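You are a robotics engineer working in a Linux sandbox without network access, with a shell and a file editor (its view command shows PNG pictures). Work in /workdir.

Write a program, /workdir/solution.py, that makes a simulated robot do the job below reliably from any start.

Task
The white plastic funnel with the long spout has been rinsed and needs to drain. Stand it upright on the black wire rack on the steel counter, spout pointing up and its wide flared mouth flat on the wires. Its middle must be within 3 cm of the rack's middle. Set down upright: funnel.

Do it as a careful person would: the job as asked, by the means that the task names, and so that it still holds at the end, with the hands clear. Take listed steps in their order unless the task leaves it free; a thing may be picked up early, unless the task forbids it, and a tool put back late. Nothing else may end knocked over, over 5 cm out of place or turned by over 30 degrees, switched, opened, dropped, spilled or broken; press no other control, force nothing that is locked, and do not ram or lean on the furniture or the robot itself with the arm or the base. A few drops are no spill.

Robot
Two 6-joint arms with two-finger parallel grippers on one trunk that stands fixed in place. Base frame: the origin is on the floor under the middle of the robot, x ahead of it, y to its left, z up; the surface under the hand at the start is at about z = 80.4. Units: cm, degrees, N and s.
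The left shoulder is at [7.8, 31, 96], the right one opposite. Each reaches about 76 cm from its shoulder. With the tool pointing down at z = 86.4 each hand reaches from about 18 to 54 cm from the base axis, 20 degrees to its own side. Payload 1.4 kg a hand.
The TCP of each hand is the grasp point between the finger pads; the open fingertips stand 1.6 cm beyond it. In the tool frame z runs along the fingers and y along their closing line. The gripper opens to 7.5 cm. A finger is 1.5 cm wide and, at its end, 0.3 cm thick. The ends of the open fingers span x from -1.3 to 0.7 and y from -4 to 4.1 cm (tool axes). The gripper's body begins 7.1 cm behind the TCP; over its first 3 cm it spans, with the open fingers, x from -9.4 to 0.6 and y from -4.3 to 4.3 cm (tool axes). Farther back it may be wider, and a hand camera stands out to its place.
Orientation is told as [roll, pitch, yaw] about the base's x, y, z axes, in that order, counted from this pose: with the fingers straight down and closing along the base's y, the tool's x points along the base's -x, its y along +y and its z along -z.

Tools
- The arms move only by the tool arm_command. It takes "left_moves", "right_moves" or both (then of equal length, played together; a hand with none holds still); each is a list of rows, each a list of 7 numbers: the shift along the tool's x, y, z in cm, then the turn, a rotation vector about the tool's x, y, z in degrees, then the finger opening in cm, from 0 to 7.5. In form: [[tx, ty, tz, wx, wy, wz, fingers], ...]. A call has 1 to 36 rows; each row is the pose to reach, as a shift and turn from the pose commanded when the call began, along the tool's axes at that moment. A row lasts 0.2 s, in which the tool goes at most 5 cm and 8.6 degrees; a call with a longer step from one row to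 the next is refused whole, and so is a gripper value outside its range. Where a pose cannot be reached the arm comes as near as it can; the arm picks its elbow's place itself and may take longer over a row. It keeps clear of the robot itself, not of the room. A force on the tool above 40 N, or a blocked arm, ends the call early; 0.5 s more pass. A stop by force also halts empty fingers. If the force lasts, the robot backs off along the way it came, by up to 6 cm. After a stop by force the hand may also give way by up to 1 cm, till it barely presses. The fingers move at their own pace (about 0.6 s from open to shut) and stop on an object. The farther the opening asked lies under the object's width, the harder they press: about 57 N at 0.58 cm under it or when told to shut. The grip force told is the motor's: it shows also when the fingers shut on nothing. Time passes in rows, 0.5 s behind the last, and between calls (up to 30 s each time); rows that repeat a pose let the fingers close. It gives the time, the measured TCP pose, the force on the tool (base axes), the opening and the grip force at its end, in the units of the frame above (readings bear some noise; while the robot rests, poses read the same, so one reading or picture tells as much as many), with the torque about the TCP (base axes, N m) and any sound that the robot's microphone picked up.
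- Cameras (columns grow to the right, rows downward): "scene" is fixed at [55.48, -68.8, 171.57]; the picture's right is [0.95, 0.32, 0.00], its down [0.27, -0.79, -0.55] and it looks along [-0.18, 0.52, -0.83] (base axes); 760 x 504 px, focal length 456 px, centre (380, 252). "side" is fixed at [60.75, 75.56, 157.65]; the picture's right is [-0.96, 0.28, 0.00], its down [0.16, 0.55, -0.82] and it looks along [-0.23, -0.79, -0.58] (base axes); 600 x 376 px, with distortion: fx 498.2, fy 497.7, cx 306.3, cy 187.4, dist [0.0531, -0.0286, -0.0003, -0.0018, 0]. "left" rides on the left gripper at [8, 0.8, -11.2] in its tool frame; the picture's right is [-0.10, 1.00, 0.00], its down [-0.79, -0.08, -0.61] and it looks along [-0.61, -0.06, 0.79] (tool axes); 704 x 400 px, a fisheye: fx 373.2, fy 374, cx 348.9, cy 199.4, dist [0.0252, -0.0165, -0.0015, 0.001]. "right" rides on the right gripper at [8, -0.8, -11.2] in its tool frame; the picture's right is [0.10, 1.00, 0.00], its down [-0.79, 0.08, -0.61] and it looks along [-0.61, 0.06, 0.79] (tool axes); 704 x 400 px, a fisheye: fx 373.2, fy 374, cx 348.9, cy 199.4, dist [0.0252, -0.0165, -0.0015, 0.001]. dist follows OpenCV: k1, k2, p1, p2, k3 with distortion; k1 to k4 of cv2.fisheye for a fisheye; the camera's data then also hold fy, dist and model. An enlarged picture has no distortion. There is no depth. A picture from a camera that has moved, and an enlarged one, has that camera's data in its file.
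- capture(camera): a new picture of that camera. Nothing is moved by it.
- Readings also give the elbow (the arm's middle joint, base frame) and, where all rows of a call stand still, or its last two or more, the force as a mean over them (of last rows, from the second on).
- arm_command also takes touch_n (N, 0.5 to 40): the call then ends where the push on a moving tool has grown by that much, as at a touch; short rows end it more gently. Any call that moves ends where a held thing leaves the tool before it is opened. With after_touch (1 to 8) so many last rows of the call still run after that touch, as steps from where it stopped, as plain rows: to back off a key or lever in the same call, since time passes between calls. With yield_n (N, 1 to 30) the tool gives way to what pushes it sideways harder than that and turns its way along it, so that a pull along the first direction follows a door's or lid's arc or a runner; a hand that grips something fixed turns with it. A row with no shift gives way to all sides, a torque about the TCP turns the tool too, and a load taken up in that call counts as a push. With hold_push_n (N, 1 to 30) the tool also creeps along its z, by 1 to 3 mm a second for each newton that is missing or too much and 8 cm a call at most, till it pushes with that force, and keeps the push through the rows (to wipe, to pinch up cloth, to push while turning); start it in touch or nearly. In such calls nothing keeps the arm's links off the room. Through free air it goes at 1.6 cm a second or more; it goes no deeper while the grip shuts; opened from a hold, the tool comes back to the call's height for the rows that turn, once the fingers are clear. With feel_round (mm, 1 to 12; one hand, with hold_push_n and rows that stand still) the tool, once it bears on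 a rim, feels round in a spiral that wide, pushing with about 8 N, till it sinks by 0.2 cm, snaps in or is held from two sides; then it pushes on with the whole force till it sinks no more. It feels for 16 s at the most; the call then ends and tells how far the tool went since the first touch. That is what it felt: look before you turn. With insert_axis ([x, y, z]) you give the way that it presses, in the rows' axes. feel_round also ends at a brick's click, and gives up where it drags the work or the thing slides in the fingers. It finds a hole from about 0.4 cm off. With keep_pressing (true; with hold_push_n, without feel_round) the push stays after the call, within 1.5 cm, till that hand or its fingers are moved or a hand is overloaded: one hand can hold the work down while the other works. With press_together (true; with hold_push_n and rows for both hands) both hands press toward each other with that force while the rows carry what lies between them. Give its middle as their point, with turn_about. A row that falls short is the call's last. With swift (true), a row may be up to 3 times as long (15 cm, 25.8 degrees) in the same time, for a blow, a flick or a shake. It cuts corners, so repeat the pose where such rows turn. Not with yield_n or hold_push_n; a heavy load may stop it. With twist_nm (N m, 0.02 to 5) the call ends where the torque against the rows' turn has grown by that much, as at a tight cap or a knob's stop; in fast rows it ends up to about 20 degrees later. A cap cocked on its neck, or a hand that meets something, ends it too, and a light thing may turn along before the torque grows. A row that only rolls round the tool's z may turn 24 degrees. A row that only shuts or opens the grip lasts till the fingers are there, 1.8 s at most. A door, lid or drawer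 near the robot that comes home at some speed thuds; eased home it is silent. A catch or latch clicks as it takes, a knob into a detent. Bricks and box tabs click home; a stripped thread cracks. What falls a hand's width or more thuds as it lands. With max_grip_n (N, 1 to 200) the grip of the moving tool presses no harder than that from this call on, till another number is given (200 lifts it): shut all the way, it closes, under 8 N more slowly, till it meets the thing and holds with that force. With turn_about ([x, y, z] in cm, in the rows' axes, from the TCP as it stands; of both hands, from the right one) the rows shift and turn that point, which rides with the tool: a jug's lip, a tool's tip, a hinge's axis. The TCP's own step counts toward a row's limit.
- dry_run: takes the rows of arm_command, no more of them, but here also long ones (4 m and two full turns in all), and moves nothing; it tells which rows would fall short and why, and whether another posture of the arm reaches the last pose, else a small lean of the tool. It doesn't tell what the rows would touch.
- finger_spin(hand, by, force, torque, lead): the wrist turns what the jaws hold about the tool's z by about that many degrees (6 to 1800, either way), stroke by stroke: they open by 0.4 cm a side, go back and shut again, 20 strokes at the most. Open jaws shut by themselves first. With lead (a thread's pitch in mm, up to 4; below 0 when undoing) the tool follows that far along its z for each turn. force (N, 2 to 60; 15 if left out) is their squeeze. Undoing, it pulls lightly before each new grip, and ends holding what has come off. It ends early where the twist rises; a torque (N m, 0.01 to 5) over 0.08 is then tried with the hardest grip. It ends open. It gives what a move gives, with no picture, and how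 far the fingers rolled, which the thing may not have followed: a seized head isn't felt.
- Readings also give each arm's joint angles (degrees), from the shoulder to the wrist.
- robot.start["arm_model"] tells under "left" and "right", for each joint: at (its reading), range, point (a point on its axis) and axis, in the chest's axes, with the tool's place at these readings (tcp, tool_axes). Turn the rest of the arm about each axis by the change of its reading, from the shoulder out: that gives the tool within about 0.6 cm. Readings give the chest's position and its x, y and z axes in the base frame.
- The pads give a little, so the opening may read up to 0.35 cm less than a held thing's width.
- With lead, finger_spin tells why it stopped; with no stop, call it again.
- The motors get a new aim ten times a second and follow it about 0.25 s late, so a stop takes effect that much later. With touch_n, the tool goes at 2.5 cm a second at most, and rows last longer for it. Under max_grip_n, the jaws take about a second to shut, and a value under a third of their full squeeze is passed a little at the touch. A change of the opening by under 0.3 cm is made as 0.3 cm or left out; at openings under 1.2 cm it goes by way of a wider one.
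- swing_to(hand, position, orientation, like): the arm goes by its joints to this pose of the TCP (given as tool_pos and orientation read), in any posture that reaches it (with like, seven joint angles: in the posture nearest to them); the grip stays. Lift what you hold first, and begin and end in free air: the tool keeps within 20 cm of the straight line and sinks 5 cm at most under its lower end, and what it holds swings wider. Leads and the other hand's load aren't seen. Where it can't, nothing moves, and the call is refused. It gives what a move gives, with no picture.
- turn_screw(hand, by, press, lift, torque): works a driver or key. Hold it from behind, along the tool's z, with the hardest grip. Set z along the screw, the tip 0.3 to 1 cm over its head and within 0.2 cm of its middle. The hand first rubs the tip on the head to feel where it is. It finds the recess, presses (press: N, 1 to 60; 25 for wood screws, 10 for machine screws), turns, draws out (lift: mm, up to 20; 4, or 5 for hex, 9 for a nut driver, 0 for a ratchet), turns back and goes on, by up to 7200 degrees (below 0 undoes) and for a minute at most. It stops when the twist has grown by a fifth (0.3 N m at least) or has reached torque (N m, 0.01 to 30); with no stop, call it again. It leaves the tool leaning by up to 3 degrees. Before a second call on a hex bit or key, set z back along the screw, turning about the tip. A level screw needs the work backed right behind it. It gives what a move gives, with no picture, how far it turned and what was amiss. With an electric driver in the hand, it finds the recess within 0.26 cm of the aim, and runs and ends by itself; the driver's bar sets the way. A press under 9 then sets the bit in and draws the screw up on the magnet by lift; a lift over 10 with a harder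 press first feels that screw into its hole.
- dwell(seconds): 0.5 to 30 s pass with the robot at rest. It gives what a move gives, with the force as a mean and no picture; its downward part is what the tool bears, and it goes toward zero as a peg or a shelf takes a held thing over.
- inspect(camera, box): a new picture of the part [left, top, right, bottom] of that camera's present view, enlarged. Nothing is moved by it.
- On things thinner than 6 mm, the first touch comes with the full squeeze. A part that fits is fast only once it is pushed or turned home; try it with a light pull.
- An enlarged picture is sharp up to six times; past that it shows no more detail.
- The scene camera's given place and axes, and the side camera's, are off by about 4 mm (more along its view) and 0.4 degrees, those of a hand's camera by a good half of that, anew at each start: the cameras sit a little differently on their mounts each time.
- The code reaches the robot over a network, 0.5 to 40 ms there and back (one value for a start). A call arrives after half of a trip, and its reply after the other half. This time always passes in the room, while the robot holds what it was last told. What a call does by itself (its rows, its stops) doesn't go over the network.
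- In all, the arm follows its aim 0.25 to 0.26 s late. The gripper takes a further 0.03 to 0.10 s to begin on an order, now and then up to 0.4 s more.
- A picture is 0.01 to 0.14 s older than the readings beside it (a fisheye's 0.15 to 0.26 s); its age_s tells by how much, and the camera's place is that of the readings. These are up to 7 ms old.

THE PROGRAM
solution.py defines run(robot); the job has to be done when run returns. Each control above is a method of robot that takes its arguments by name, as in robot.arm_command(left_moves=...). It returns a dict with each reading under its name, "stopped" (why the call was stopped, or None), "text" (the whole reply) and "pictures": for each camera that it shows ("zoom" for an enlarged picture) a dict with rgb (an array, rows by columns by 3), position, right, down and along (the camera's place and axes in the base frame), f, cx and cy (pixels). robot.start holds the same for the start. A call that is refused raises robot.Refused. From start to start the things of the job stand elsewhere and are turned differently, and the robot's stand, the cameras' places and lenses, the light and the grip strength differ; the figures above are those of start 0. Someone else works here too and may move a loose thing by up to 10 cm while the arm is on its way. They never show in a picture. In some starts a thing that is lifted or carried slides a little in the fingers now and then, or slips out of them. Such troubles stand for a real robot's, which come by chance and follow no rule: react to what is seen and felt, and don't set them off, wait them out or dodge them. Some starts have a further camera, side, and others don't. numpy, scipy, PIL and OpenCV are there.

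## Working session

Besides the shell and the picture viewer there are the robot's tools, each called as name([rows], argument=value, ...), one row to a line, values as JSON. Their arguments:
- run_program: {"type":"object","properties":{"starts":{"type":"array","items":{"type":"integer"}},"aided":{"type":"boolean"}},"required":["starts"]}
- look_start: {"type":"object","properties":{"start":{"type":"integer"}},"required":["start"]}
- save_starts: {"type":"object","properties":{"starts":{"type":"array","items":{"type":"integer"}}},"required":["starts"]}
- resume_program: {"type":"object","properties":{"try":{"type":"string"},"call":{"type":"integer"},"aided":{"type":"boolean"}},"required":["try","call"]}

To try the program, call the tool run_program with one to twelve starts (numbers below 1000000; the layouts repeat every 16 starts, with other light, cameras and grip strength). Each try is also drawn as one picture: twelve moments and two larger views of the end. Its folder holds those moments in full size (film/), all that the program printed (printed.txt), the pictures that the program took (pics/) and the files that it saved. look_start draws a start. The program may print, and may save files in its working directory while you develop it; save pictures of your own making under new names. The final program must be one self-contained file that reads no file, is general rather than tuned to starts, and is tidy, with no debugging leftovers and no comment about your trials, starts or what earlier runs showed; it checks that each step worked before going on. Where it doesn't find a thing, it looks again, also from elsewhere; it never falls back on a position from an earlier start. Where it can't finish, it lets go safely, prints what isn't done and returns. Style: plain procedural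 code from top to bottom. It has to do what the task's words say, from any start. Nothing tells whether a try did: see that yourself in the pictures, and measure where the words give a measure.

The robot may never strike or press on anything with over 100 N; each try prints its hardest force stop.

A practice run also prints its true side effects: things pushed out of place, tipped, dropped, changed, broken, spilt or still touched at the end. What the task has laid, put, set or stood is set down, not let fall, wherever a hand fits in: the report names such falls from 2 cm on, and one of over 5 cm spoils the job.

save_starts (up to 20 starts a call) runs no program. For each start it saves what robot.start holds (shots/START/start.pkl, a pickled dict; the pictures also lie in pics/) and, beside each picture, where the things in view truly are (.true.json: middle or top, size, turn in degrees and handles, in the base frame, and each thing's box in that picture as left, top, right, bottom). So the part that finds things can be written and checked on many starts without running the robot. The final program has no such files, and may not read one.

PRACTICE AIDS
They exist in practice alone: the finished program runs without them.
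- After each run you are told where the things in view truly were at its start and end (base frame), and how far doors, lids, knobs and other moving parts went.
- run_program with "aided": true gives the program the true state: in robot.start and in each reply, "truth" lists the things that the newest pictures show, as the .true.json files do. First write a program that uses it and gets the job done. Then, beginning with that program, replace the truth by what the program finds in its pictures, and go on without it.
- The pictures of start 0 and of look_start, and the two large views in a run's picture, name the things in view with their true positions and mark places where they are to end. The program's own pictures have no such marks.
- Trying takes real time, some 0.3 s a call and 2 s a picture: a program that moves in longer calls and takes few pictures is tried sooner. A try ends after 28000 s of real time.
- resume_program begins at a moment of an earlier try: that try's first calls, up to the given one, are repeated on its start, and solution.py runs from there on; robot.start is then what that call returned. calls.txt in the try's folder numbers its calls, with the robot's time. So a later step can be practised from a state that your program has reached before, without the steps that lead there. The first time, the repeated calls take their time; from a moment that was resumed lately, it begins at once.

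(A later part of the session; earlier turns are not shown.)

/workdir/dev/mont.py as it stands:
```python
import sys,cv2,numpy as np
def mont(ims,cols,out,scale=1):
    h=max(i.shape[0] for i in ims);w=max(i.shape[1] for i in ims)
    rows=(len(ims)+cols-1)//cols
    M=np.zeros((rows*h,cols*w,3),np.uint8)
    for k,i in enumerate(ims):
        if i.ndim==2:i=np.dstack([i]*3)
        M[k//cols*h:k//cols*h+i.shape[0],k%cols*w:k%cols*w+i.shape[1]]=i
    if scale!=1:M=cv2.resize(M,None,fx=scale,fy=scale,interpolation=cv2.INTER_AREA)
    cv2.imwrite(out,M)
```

View /workdir/dev/z.png

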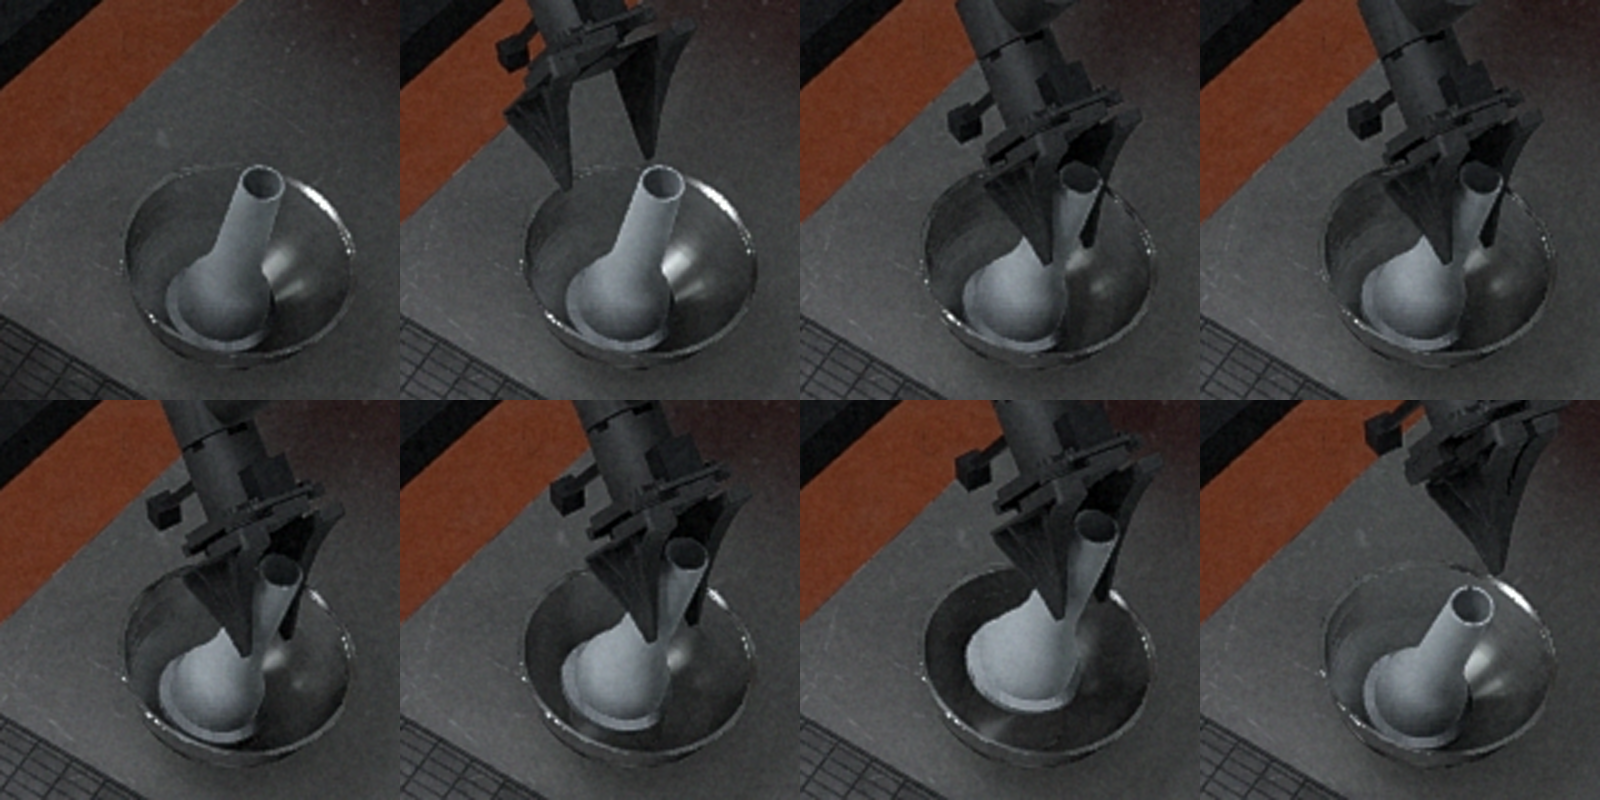

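View /workdir/dev/z2.png

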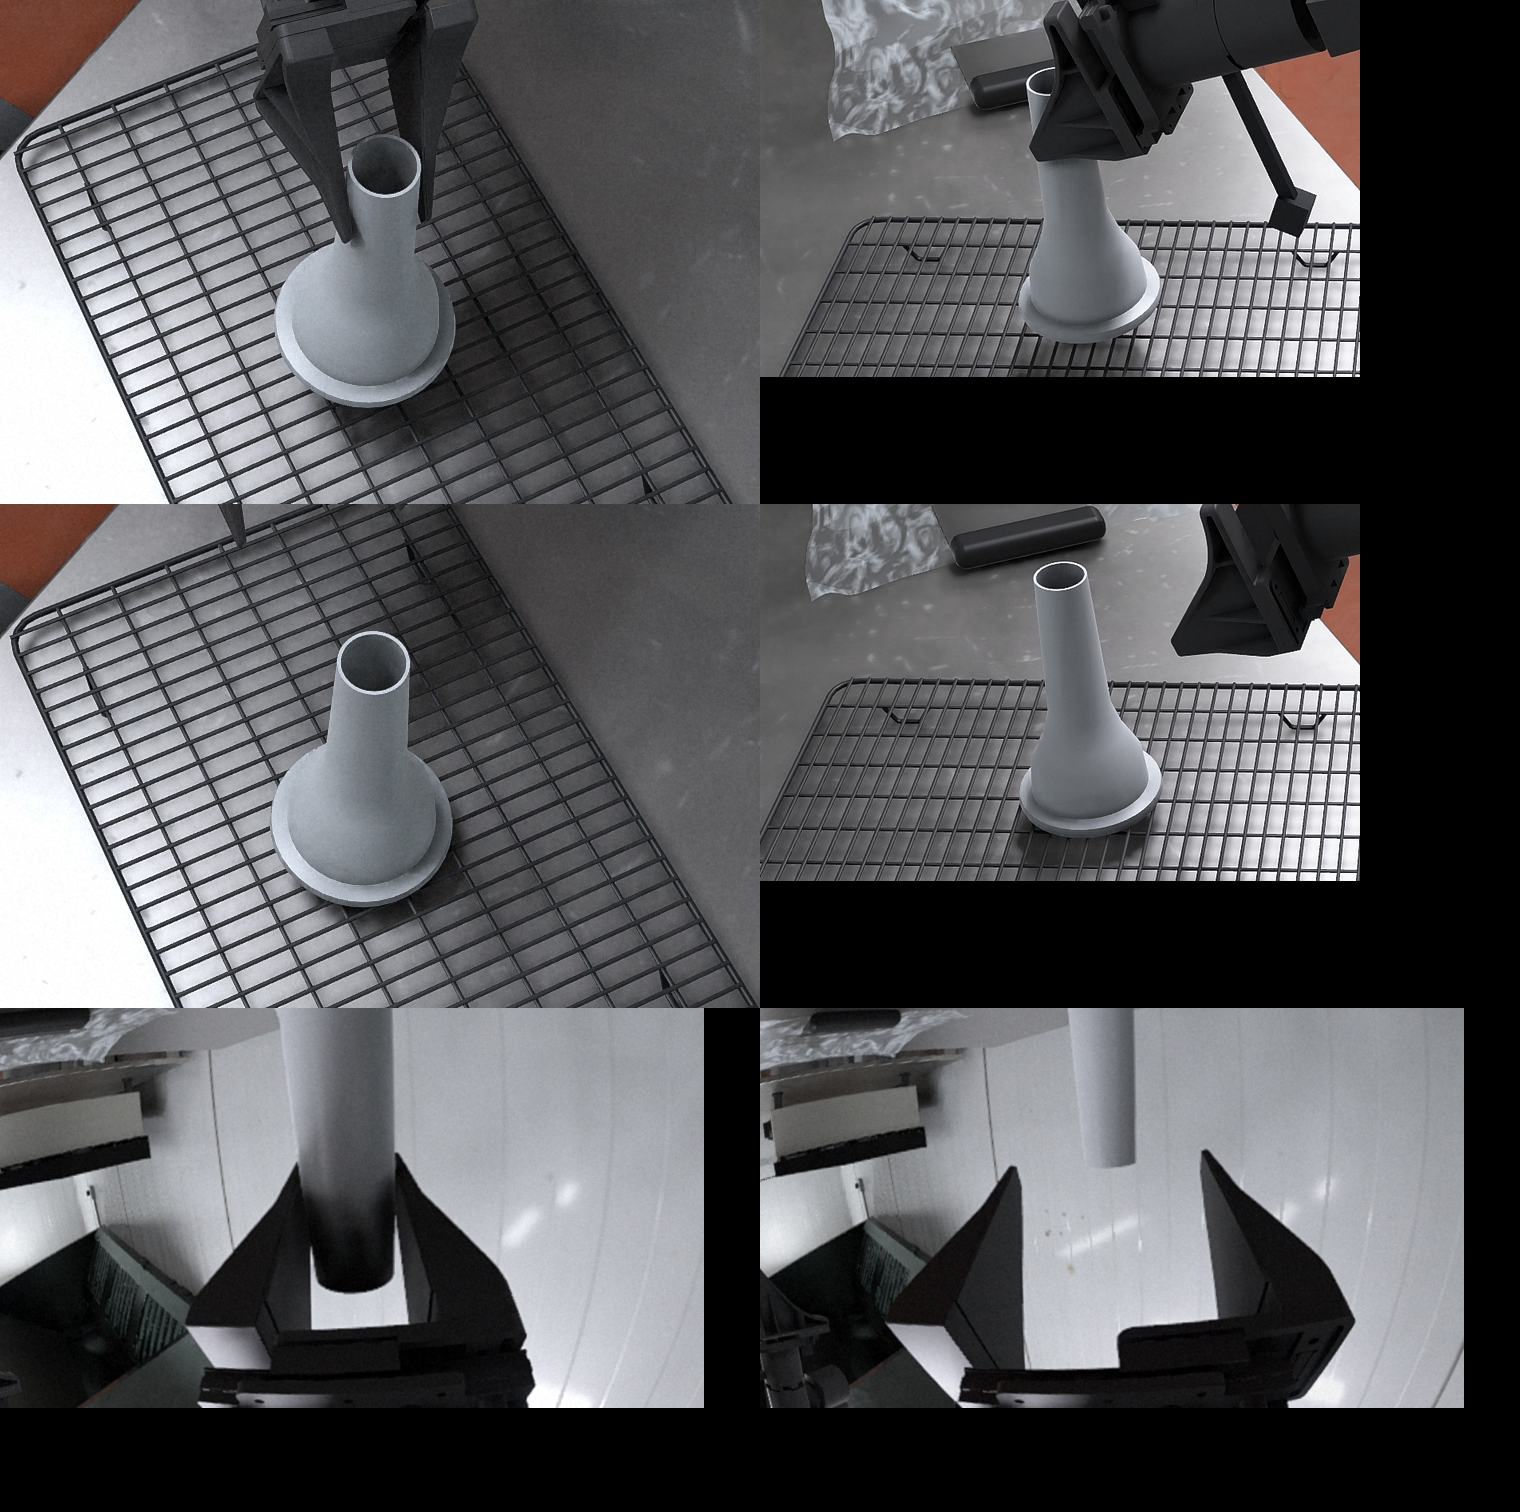

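```bash
cd /workdir; cat > dev/rect.py <<'E'
import sys,json,cv2,numpy as np,pickle
sys.path.insert(0,'dev')
from mont import mont
log=pickle.load(open('runs/002_start1/log.pkl','rb'))
ims=[]
for tag,c,r in log:
    if tag=='zoomK':
        p=r['pictures']['zoom']
        yaw=np.radians(-88);u=np.array([np.cos(yaw),np.sin(yaw),0]);v=np.array([-u[1],u[0],0])
        a,b=np.meshgrid(np.arange(-24,24,0.04),np.arange(-16,16,0.04))
        P=np.array([42,-19.7,82.1])+a[...,None]*u+b[...,None]*v-p['position']
        z=P@p['along'];X=p['cx']+p['f']*(P@p['right'])/z;Y=p['cy']+p['f']*(P@p['down'])/z
        im=cv2.remap(p['rgb'],X.astype('f4')-.5,Y.astype('f4')-.5,cv2.INTER_CUBIC)
        ims.append(im[...,::-1].copy())
        g=im.mean(2)
        from scipy.signal import find_peaks
        pr=g[300:500].mean(0);print(c,np.round(a[0][find_peaks(-pr,prominence=8)[0]],2))
        pr=g[:,400:800].mean(1);print(c,np.round(b[:,0][find_peaks(-pr,prominence=4)[0]],2))
mont(ims[:1],1,'dev/z.png')
E
python3 dev/rect.py
cat > dev/prof.py <<'E'
import sys,json,cv2,numpy as np,pickle
sys.path.insert(0,'dev')
from mont import mont
ims=[]
for run,F in (('004_start9',[55.1,-10.1,82.2]),('004_start1',[41.5,-19.4,82.2])):
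  log=pickle.load(open(f'runs/{run}/log.pkl','rb'))
  for tag,c,r in log:
    if tag=='zoomE':
        p=r['pictures']['zoom']
        d=np.array(F)+[0,0,8]-p['position'];print(run,c,np.degrees(np.arcsin(-d[2]/np.linalg.norm(d))))
        s=np.cross(d,[0,0,1]);s/=np.linalg.norm(s)
        a,b=np.meshgrid(np.arange(-7,7,0.03),np.arange(21,-7,-0.03))
        P=np.array(F)+a[...,None]*s+b[...,None]*np.array([0,0,1])-p['position']
        z=P@p['along'];X=p['cx']+p['f']*(P@p['right'])/z;Y=p['cy']+p['f']*(P@p['down'])/z
        im=cv2.remap(p['rgb'],X.astype('f4')-.5,Y.astype('f4')-.5,cv2.INTER_CUBIC)[...,::-1].copy()
        for h in range(-6,21,2): cv2.line(im,(0,int((21-h)/.03)),(12,int((21-h)/.03)),(0,255,255)); cv2.putText(im,str(h),(14,int((21-h)/.03)+4),0,.4,(0,255,255))
        ims.append(im)
mont(ims,4,'dev/z2.png')
E
python3 dev/prof.py
```

```text
scene [-21.68 -20.6  -20.16 -19.36 -18.92 -17.64 -16.4  -15.16 -13.92 -12.68
 -11.44 -10.2   -8.96  -7.72  -6.48  -5.24  -3.96  -2.72  -1.48  -0.24
   1.     2.24   3.48   4.72   5.96   7.24   8.48   9.72  10.96  12.2
  13.48  14.72  15.96  17.6 ]
scene [-12.56 -10.12  -9.64  -8.    -6.4   -4.56  -3.16   0.08   3.28   6.52
   7.32   9.76  10.6   12.6   12.84]
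side [-13.88  -1.12  15.16  16.4   17.6   18.84]
side [-14.44 -12.52 -12.24 -10.32  -9.84  -9.28  -6.16   4.68]
004_start9 scene 63.478847009058875
004_start9 side 36.08618183356013
004_start1 scene 30.954394886795
004_start1 side 53.58618509091794
```

View /workdir/dev/z.png

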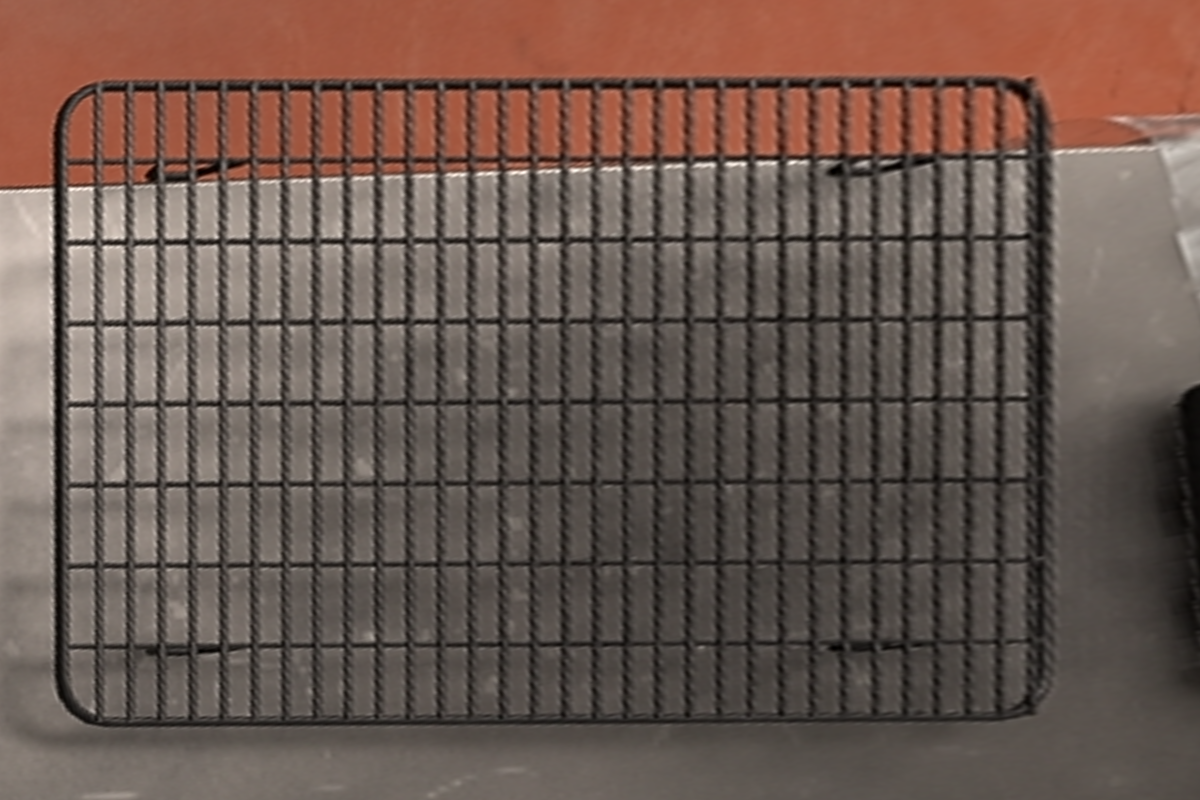

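View /workdir/dev/z2.png

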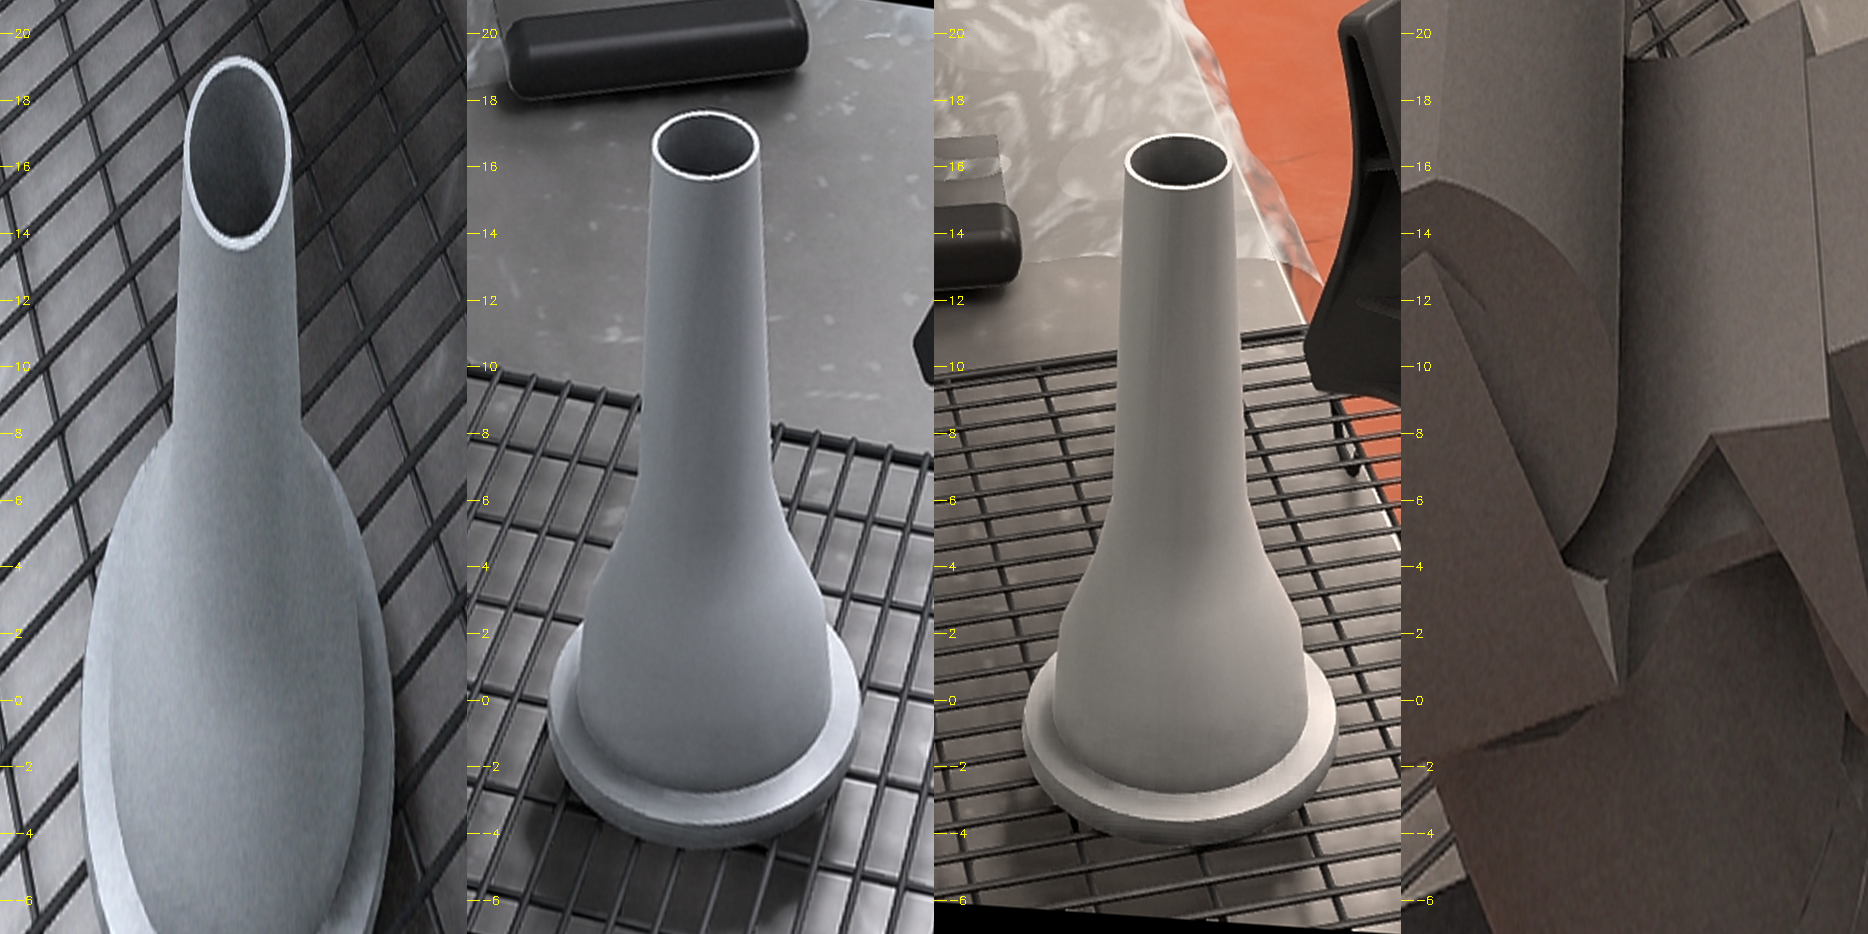

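```bash
cd /workdir; cat > dev/motion.py <<'E'
import pickle
import cv2
import numpy as np
from scipy.spatial.transform import Rotation

UP = np.array([0.0, 0.0, 1.0])
TOOL_DOWN = np.diag([-1.0, 1.0, -1.0])
ARM_FOOT = {"left": np.array([6.0, 30.0, 96.0]), "right": np.array([6.0, -30.0, 96.0])}
SHOULDER_OUT, UPPER_ARM, FOREARM, WRIST_LINK = 2.0, 26.4, 25.2, 7.4
WRIST_IN_TOOL = np.array([-4.4, 0.0, -16.65])
OPEN = 7.5


def unit(v):
    return v / np.linalg.norm(v, axis=-1, keepdims=True)


def turn(vector):
    return Rotation.from_rotvec(vector, degrees=True).as_matrix()


def polar(hand, pos):
    d = pos - ARM_FOOT[hand]
    return np.array([np.hypot(d[0], d[1]), np.degrees(np.arctan2(d[1], d[0])), pos[2]])


def from_polar(hand, radius, bearing, height):
    a = np.radians(bearing)
    return np.array([ARM_FOOT[hand][0] + radius * np.cos(a), ARM_FOOT[hand][1] + radius * np.sin(a), height])


def tool_axes(bearing, dip):
    return turn(bearing * UP) @ turn([0.0, dip - 90.0, 0.0]) @ TOOL_DOWN


def measured(arm, hand):
    reading = arm["reading"]
    axes = Rotation.from_euler("xyz", reading[hand + "_orientation"], degrees=True).as_matrix() @ TOOL_DOWN
    return np.array(reading[hand + "_tool_pos"], float), axes


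def move(robot, arm, hand, pos, axes, pace=2.5, ease=True, **options):
    pos0, axes0 = arm["aim"][hand]
    c0, c1 = polar(hand, pos0), polar(hand, pos)
    local0, local1 = turn(-c0[1] * UP) @ axes0, turn(-c1[1] * UP) @ axes
    twist = Rotation.from_matrix(local0.T @ local1).as_rotvec(degrees=True)
    length = np.linalg.norm((c1 - c0) * [1, np.radians(max(c0[0], c1[0])), 1])
    angle = np.linalg.norm(twist) + abs(c1[1] - c0[1])
    count = int(np.clip(np.ceil(max(length / pace, angle / 5.0)), 2, 36))
    rows = []
    for s in np.arange(1, count + 1) / count:
        if ease:
            s = s * s * (3 - 2 * s)
        c = c0 + s * (c1 - c0)
        step = axes0.T @ turn(c[1] * UP) @ local0 @ turn(s * twist)
        rows.append([*(axes0.T @ (from_polar(hand, *c) - pos0)), *Rotation.from_matrix(step).as_rotvec(degrees=True), arm["opening"][hand]])
    arm["reading"] = robot.arm_command(**{hand + "_moves": np.array(rows).tolist()}, **options)
    stopped = arm["reading"]["stopped"]
    arm["aim"][hand] = measured(arm, hand) if stopped else (pos, axes)
    return stopped


def set_fingers(robot, arm, hand, opening, **options):
    arm["opening"][hand] = opening
    arm["reading"] = robot.arm_command(**{hand + "_moves": [[0, 0, 0, 0, 0, 0, opening]] * 2}, **options)
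    return arm["reading"][hand + "_grip_width"]


def park_pose(hand):
    bearing = 30.0 if hand == "left" else -30.0
    return from_polar(hand, 24.0, bearing, 108.0), tool_axes(bearing, 70.0)


def swing(robot, arm, hand, pos, axes):
    angles = Rotation.from_matrix(axes @ TOOL_DOWN).as_euler("xyz", degrees=True)
    arm["reading"] = robot.swing_to(hand=hand, position=pos.tolist(), orientation=angles.tolist())
    arm["aim"][hand] = (pos, axes)

E
cat > dev/exp2.py <<'E'

def run(robot):
    arm = {"reading": robot.start, "opening": {"left": OPEN, "right": OPEN}, "aim": {}}
    for hand in ("left", "right"):
        arm["aim"][hand] = measured(arm, hand)
    log = []
    T = {}
    def see(tag, cams=('scene',), quiet=False):
        for c in cams:
            if c not in robot.start['pictures']: continue
            r = robot.capture(camera=c)
            for t in r['truth']: T[t['name']] = t
            log.append((tag, c, r['pictures'][c], r['truth'], {k: v for k, v in arm['reading'].items() if k not in ('pictures', 'text', 'arm_model')}))
        f, k = T['stuffing funnel'], T['cooling rack']
        r = arm['reading']
        if not quiet: print(tag, r['clock'], hand, r[hand + '_tool_pos'], r[hand + '_orientation'], 'w', r[hand + '_grip_width'], 'F', r[hand + '_wrist_force'], '| fun', f['centre'], f['tilt'], 'rack', k['centre'], k['yaw'], r['stopped'] or '')
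        return np.array(f['centre']), np.array(k['centre'])
    def zoom(tag, p, half):
        for cam in ('scene', 'side'):
            if cam not in robot.start['pictures']: continue
            pic = robot.start['pictures'][cam]
            d = np.array(p) - pic['position']
            z = d @ pic['along']; u = pic['cx'] + pic['f'] * (d @ pic['right']) / z; v = pic['cy'] + pic['f'] * (d @ pic['down']) / z
            h = half * pic['f'] / z
            H, W = pic['rgb'].shape[:2]
            try:
                r = robot.inspect(camera=cam, box=[int(max(0, u - h)), int(max(0, v - h)), int(min(W, u + h)), int(min(H, v + h))])
                log.append((tag, 'zoom' + cam, r['pictures']['zoom'], r['truth'], {k: v for k, v in arm['reading'].items() if k not in ('pictures', 'text', 'arm_model')}))
            except robot.Refused as e: print(e)
    for t in robot.start['truth']: T[t['name']] = t
    for hand in ("left", "right"):
        p, R = measured(arm, hand)
        if p[2] < 100: move(robot, arm, hand, np.array([p[0], p[1], 102.]), R)
        swing(robot, arm, hand, *park_pose(hand))
    for leg in range(5):
        F, K = see('park', ('scene', 'side'))
        zoom('park', F, 12)
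        if T['stuffing funnel']['tilt'] > 20: print('LYING'); break
        if np.hypot(*(F - K)[:2]) < 2: break
        dip = 22
        goal = K.copy()
        if max(polar('left', K)[0], polar('left', F)[0]) < 70: hand = 'left'
        elif max(polar('right', K)[0], polar('right', F)[0]) < 68: hand = 'right'
        else:
            hand = 'left'; dip = 12
            c = polar(hand, K); goal = from_polar(hand, min(c[0] - 4, 73.5), c[1], K[2])
            if c[0] > 85: hand = 'right'; goal = K.copy()
        depth = 1.0
        rf, af, _ = polar(hand, F); z = F[2] + 4
        move(robot, arm, hand, from_polar(hand, max(rf - 14, 36), af, 106), tool_axes(af, dip))
        for k in range(3):
            move(robot, arm, hand, from_polar(hand, rf - 8, af, z), tool_axes(af, dip))
            F2, K = see('pre', ('scene', hand))
            if np.linalg.norm(F2 - F) < 0.5: break
            print('MOVED'); F = F2; rf, af, _ = polar(hand, F)
            move(robot, arm, hand, from_polar(hand, rf - 12, polar(hand, arm['aim'][hand][0])[1], z), arm['aim'][hand][1])
        move(robot, arm, hand, from_polar(hand, rf + depth, af, z), tool_axes(af, dip), pace=1.2)
        see('at', (hand,))
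        set_fingers(robot, arm, hand, 0)
        see('shut', (hand,))
        rk, ak, _ = polar(hand, goal)
        st = move(robot, arm, hand, from_polar(hand, min(rf + depth, 71.5), af, 105), tool_axes(af, dip), pace=1.5)
        see('lift', (hand, 'scene'))
        if not st:
            st = move(robot, arm, hand, from_polar(hand, min(rk + depth, 71.5), ak, 105), tool_axes(ak, dip), pace=2)
            see('carry', (hand, 'scene'))
        if not st:
            st = move(robot, arm, hand, from_polar(hand, rk + depth, ak, 97.5), tool_axes(ak, dip), pace=1.5)
            see('low', (hand, 'scene', 'side'))
            zoom('low', T['stuffing funnel']['centre'], 12)
        if not st:
            for zz in np.arange(97, 91.9, -0.5):
                st = move(robot, arm, hand, from_polar(hand, rk + depth, ak, zz), tool_axes(ak, dip))
                r = arm['reading']; f = [t for t in r['truth'] if 'funnel' in t['name']]
                print('   dn', zz, r[hand + '_tool_pos'], r[hand + '_orientation'][1], r[hand + '_wrist_force'], [(t['centre'], t['tilt']) for t in f], st or '')
                if st or r[hand + '_wrist_force'][2] > 10: break
            see('down', (hand,))
        set_fingers(robot, arm, hand, OPEN)
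        c = polar(hand, arm['aim'][hand][0])
        move(robot, arm, hand, from_polar(hand, c[0] - 9, c[1], c[2] + 2), tool_axes(c[1], dip), pace=1.5)
        see('back', (hand,))
        move(robot, arm, hand, from_polar(hand, max(c[0] - 16, 34), c[1], 108), tool_axes(c[1], dip + 10))
        move(robot, arm, hand, *park_pose(hand))
    pickle.dump(log, open('log.pkl', 'wb'))
E
cat dev/motion.py dev/exp2.py > solution.py
```

```text
(no output)
```

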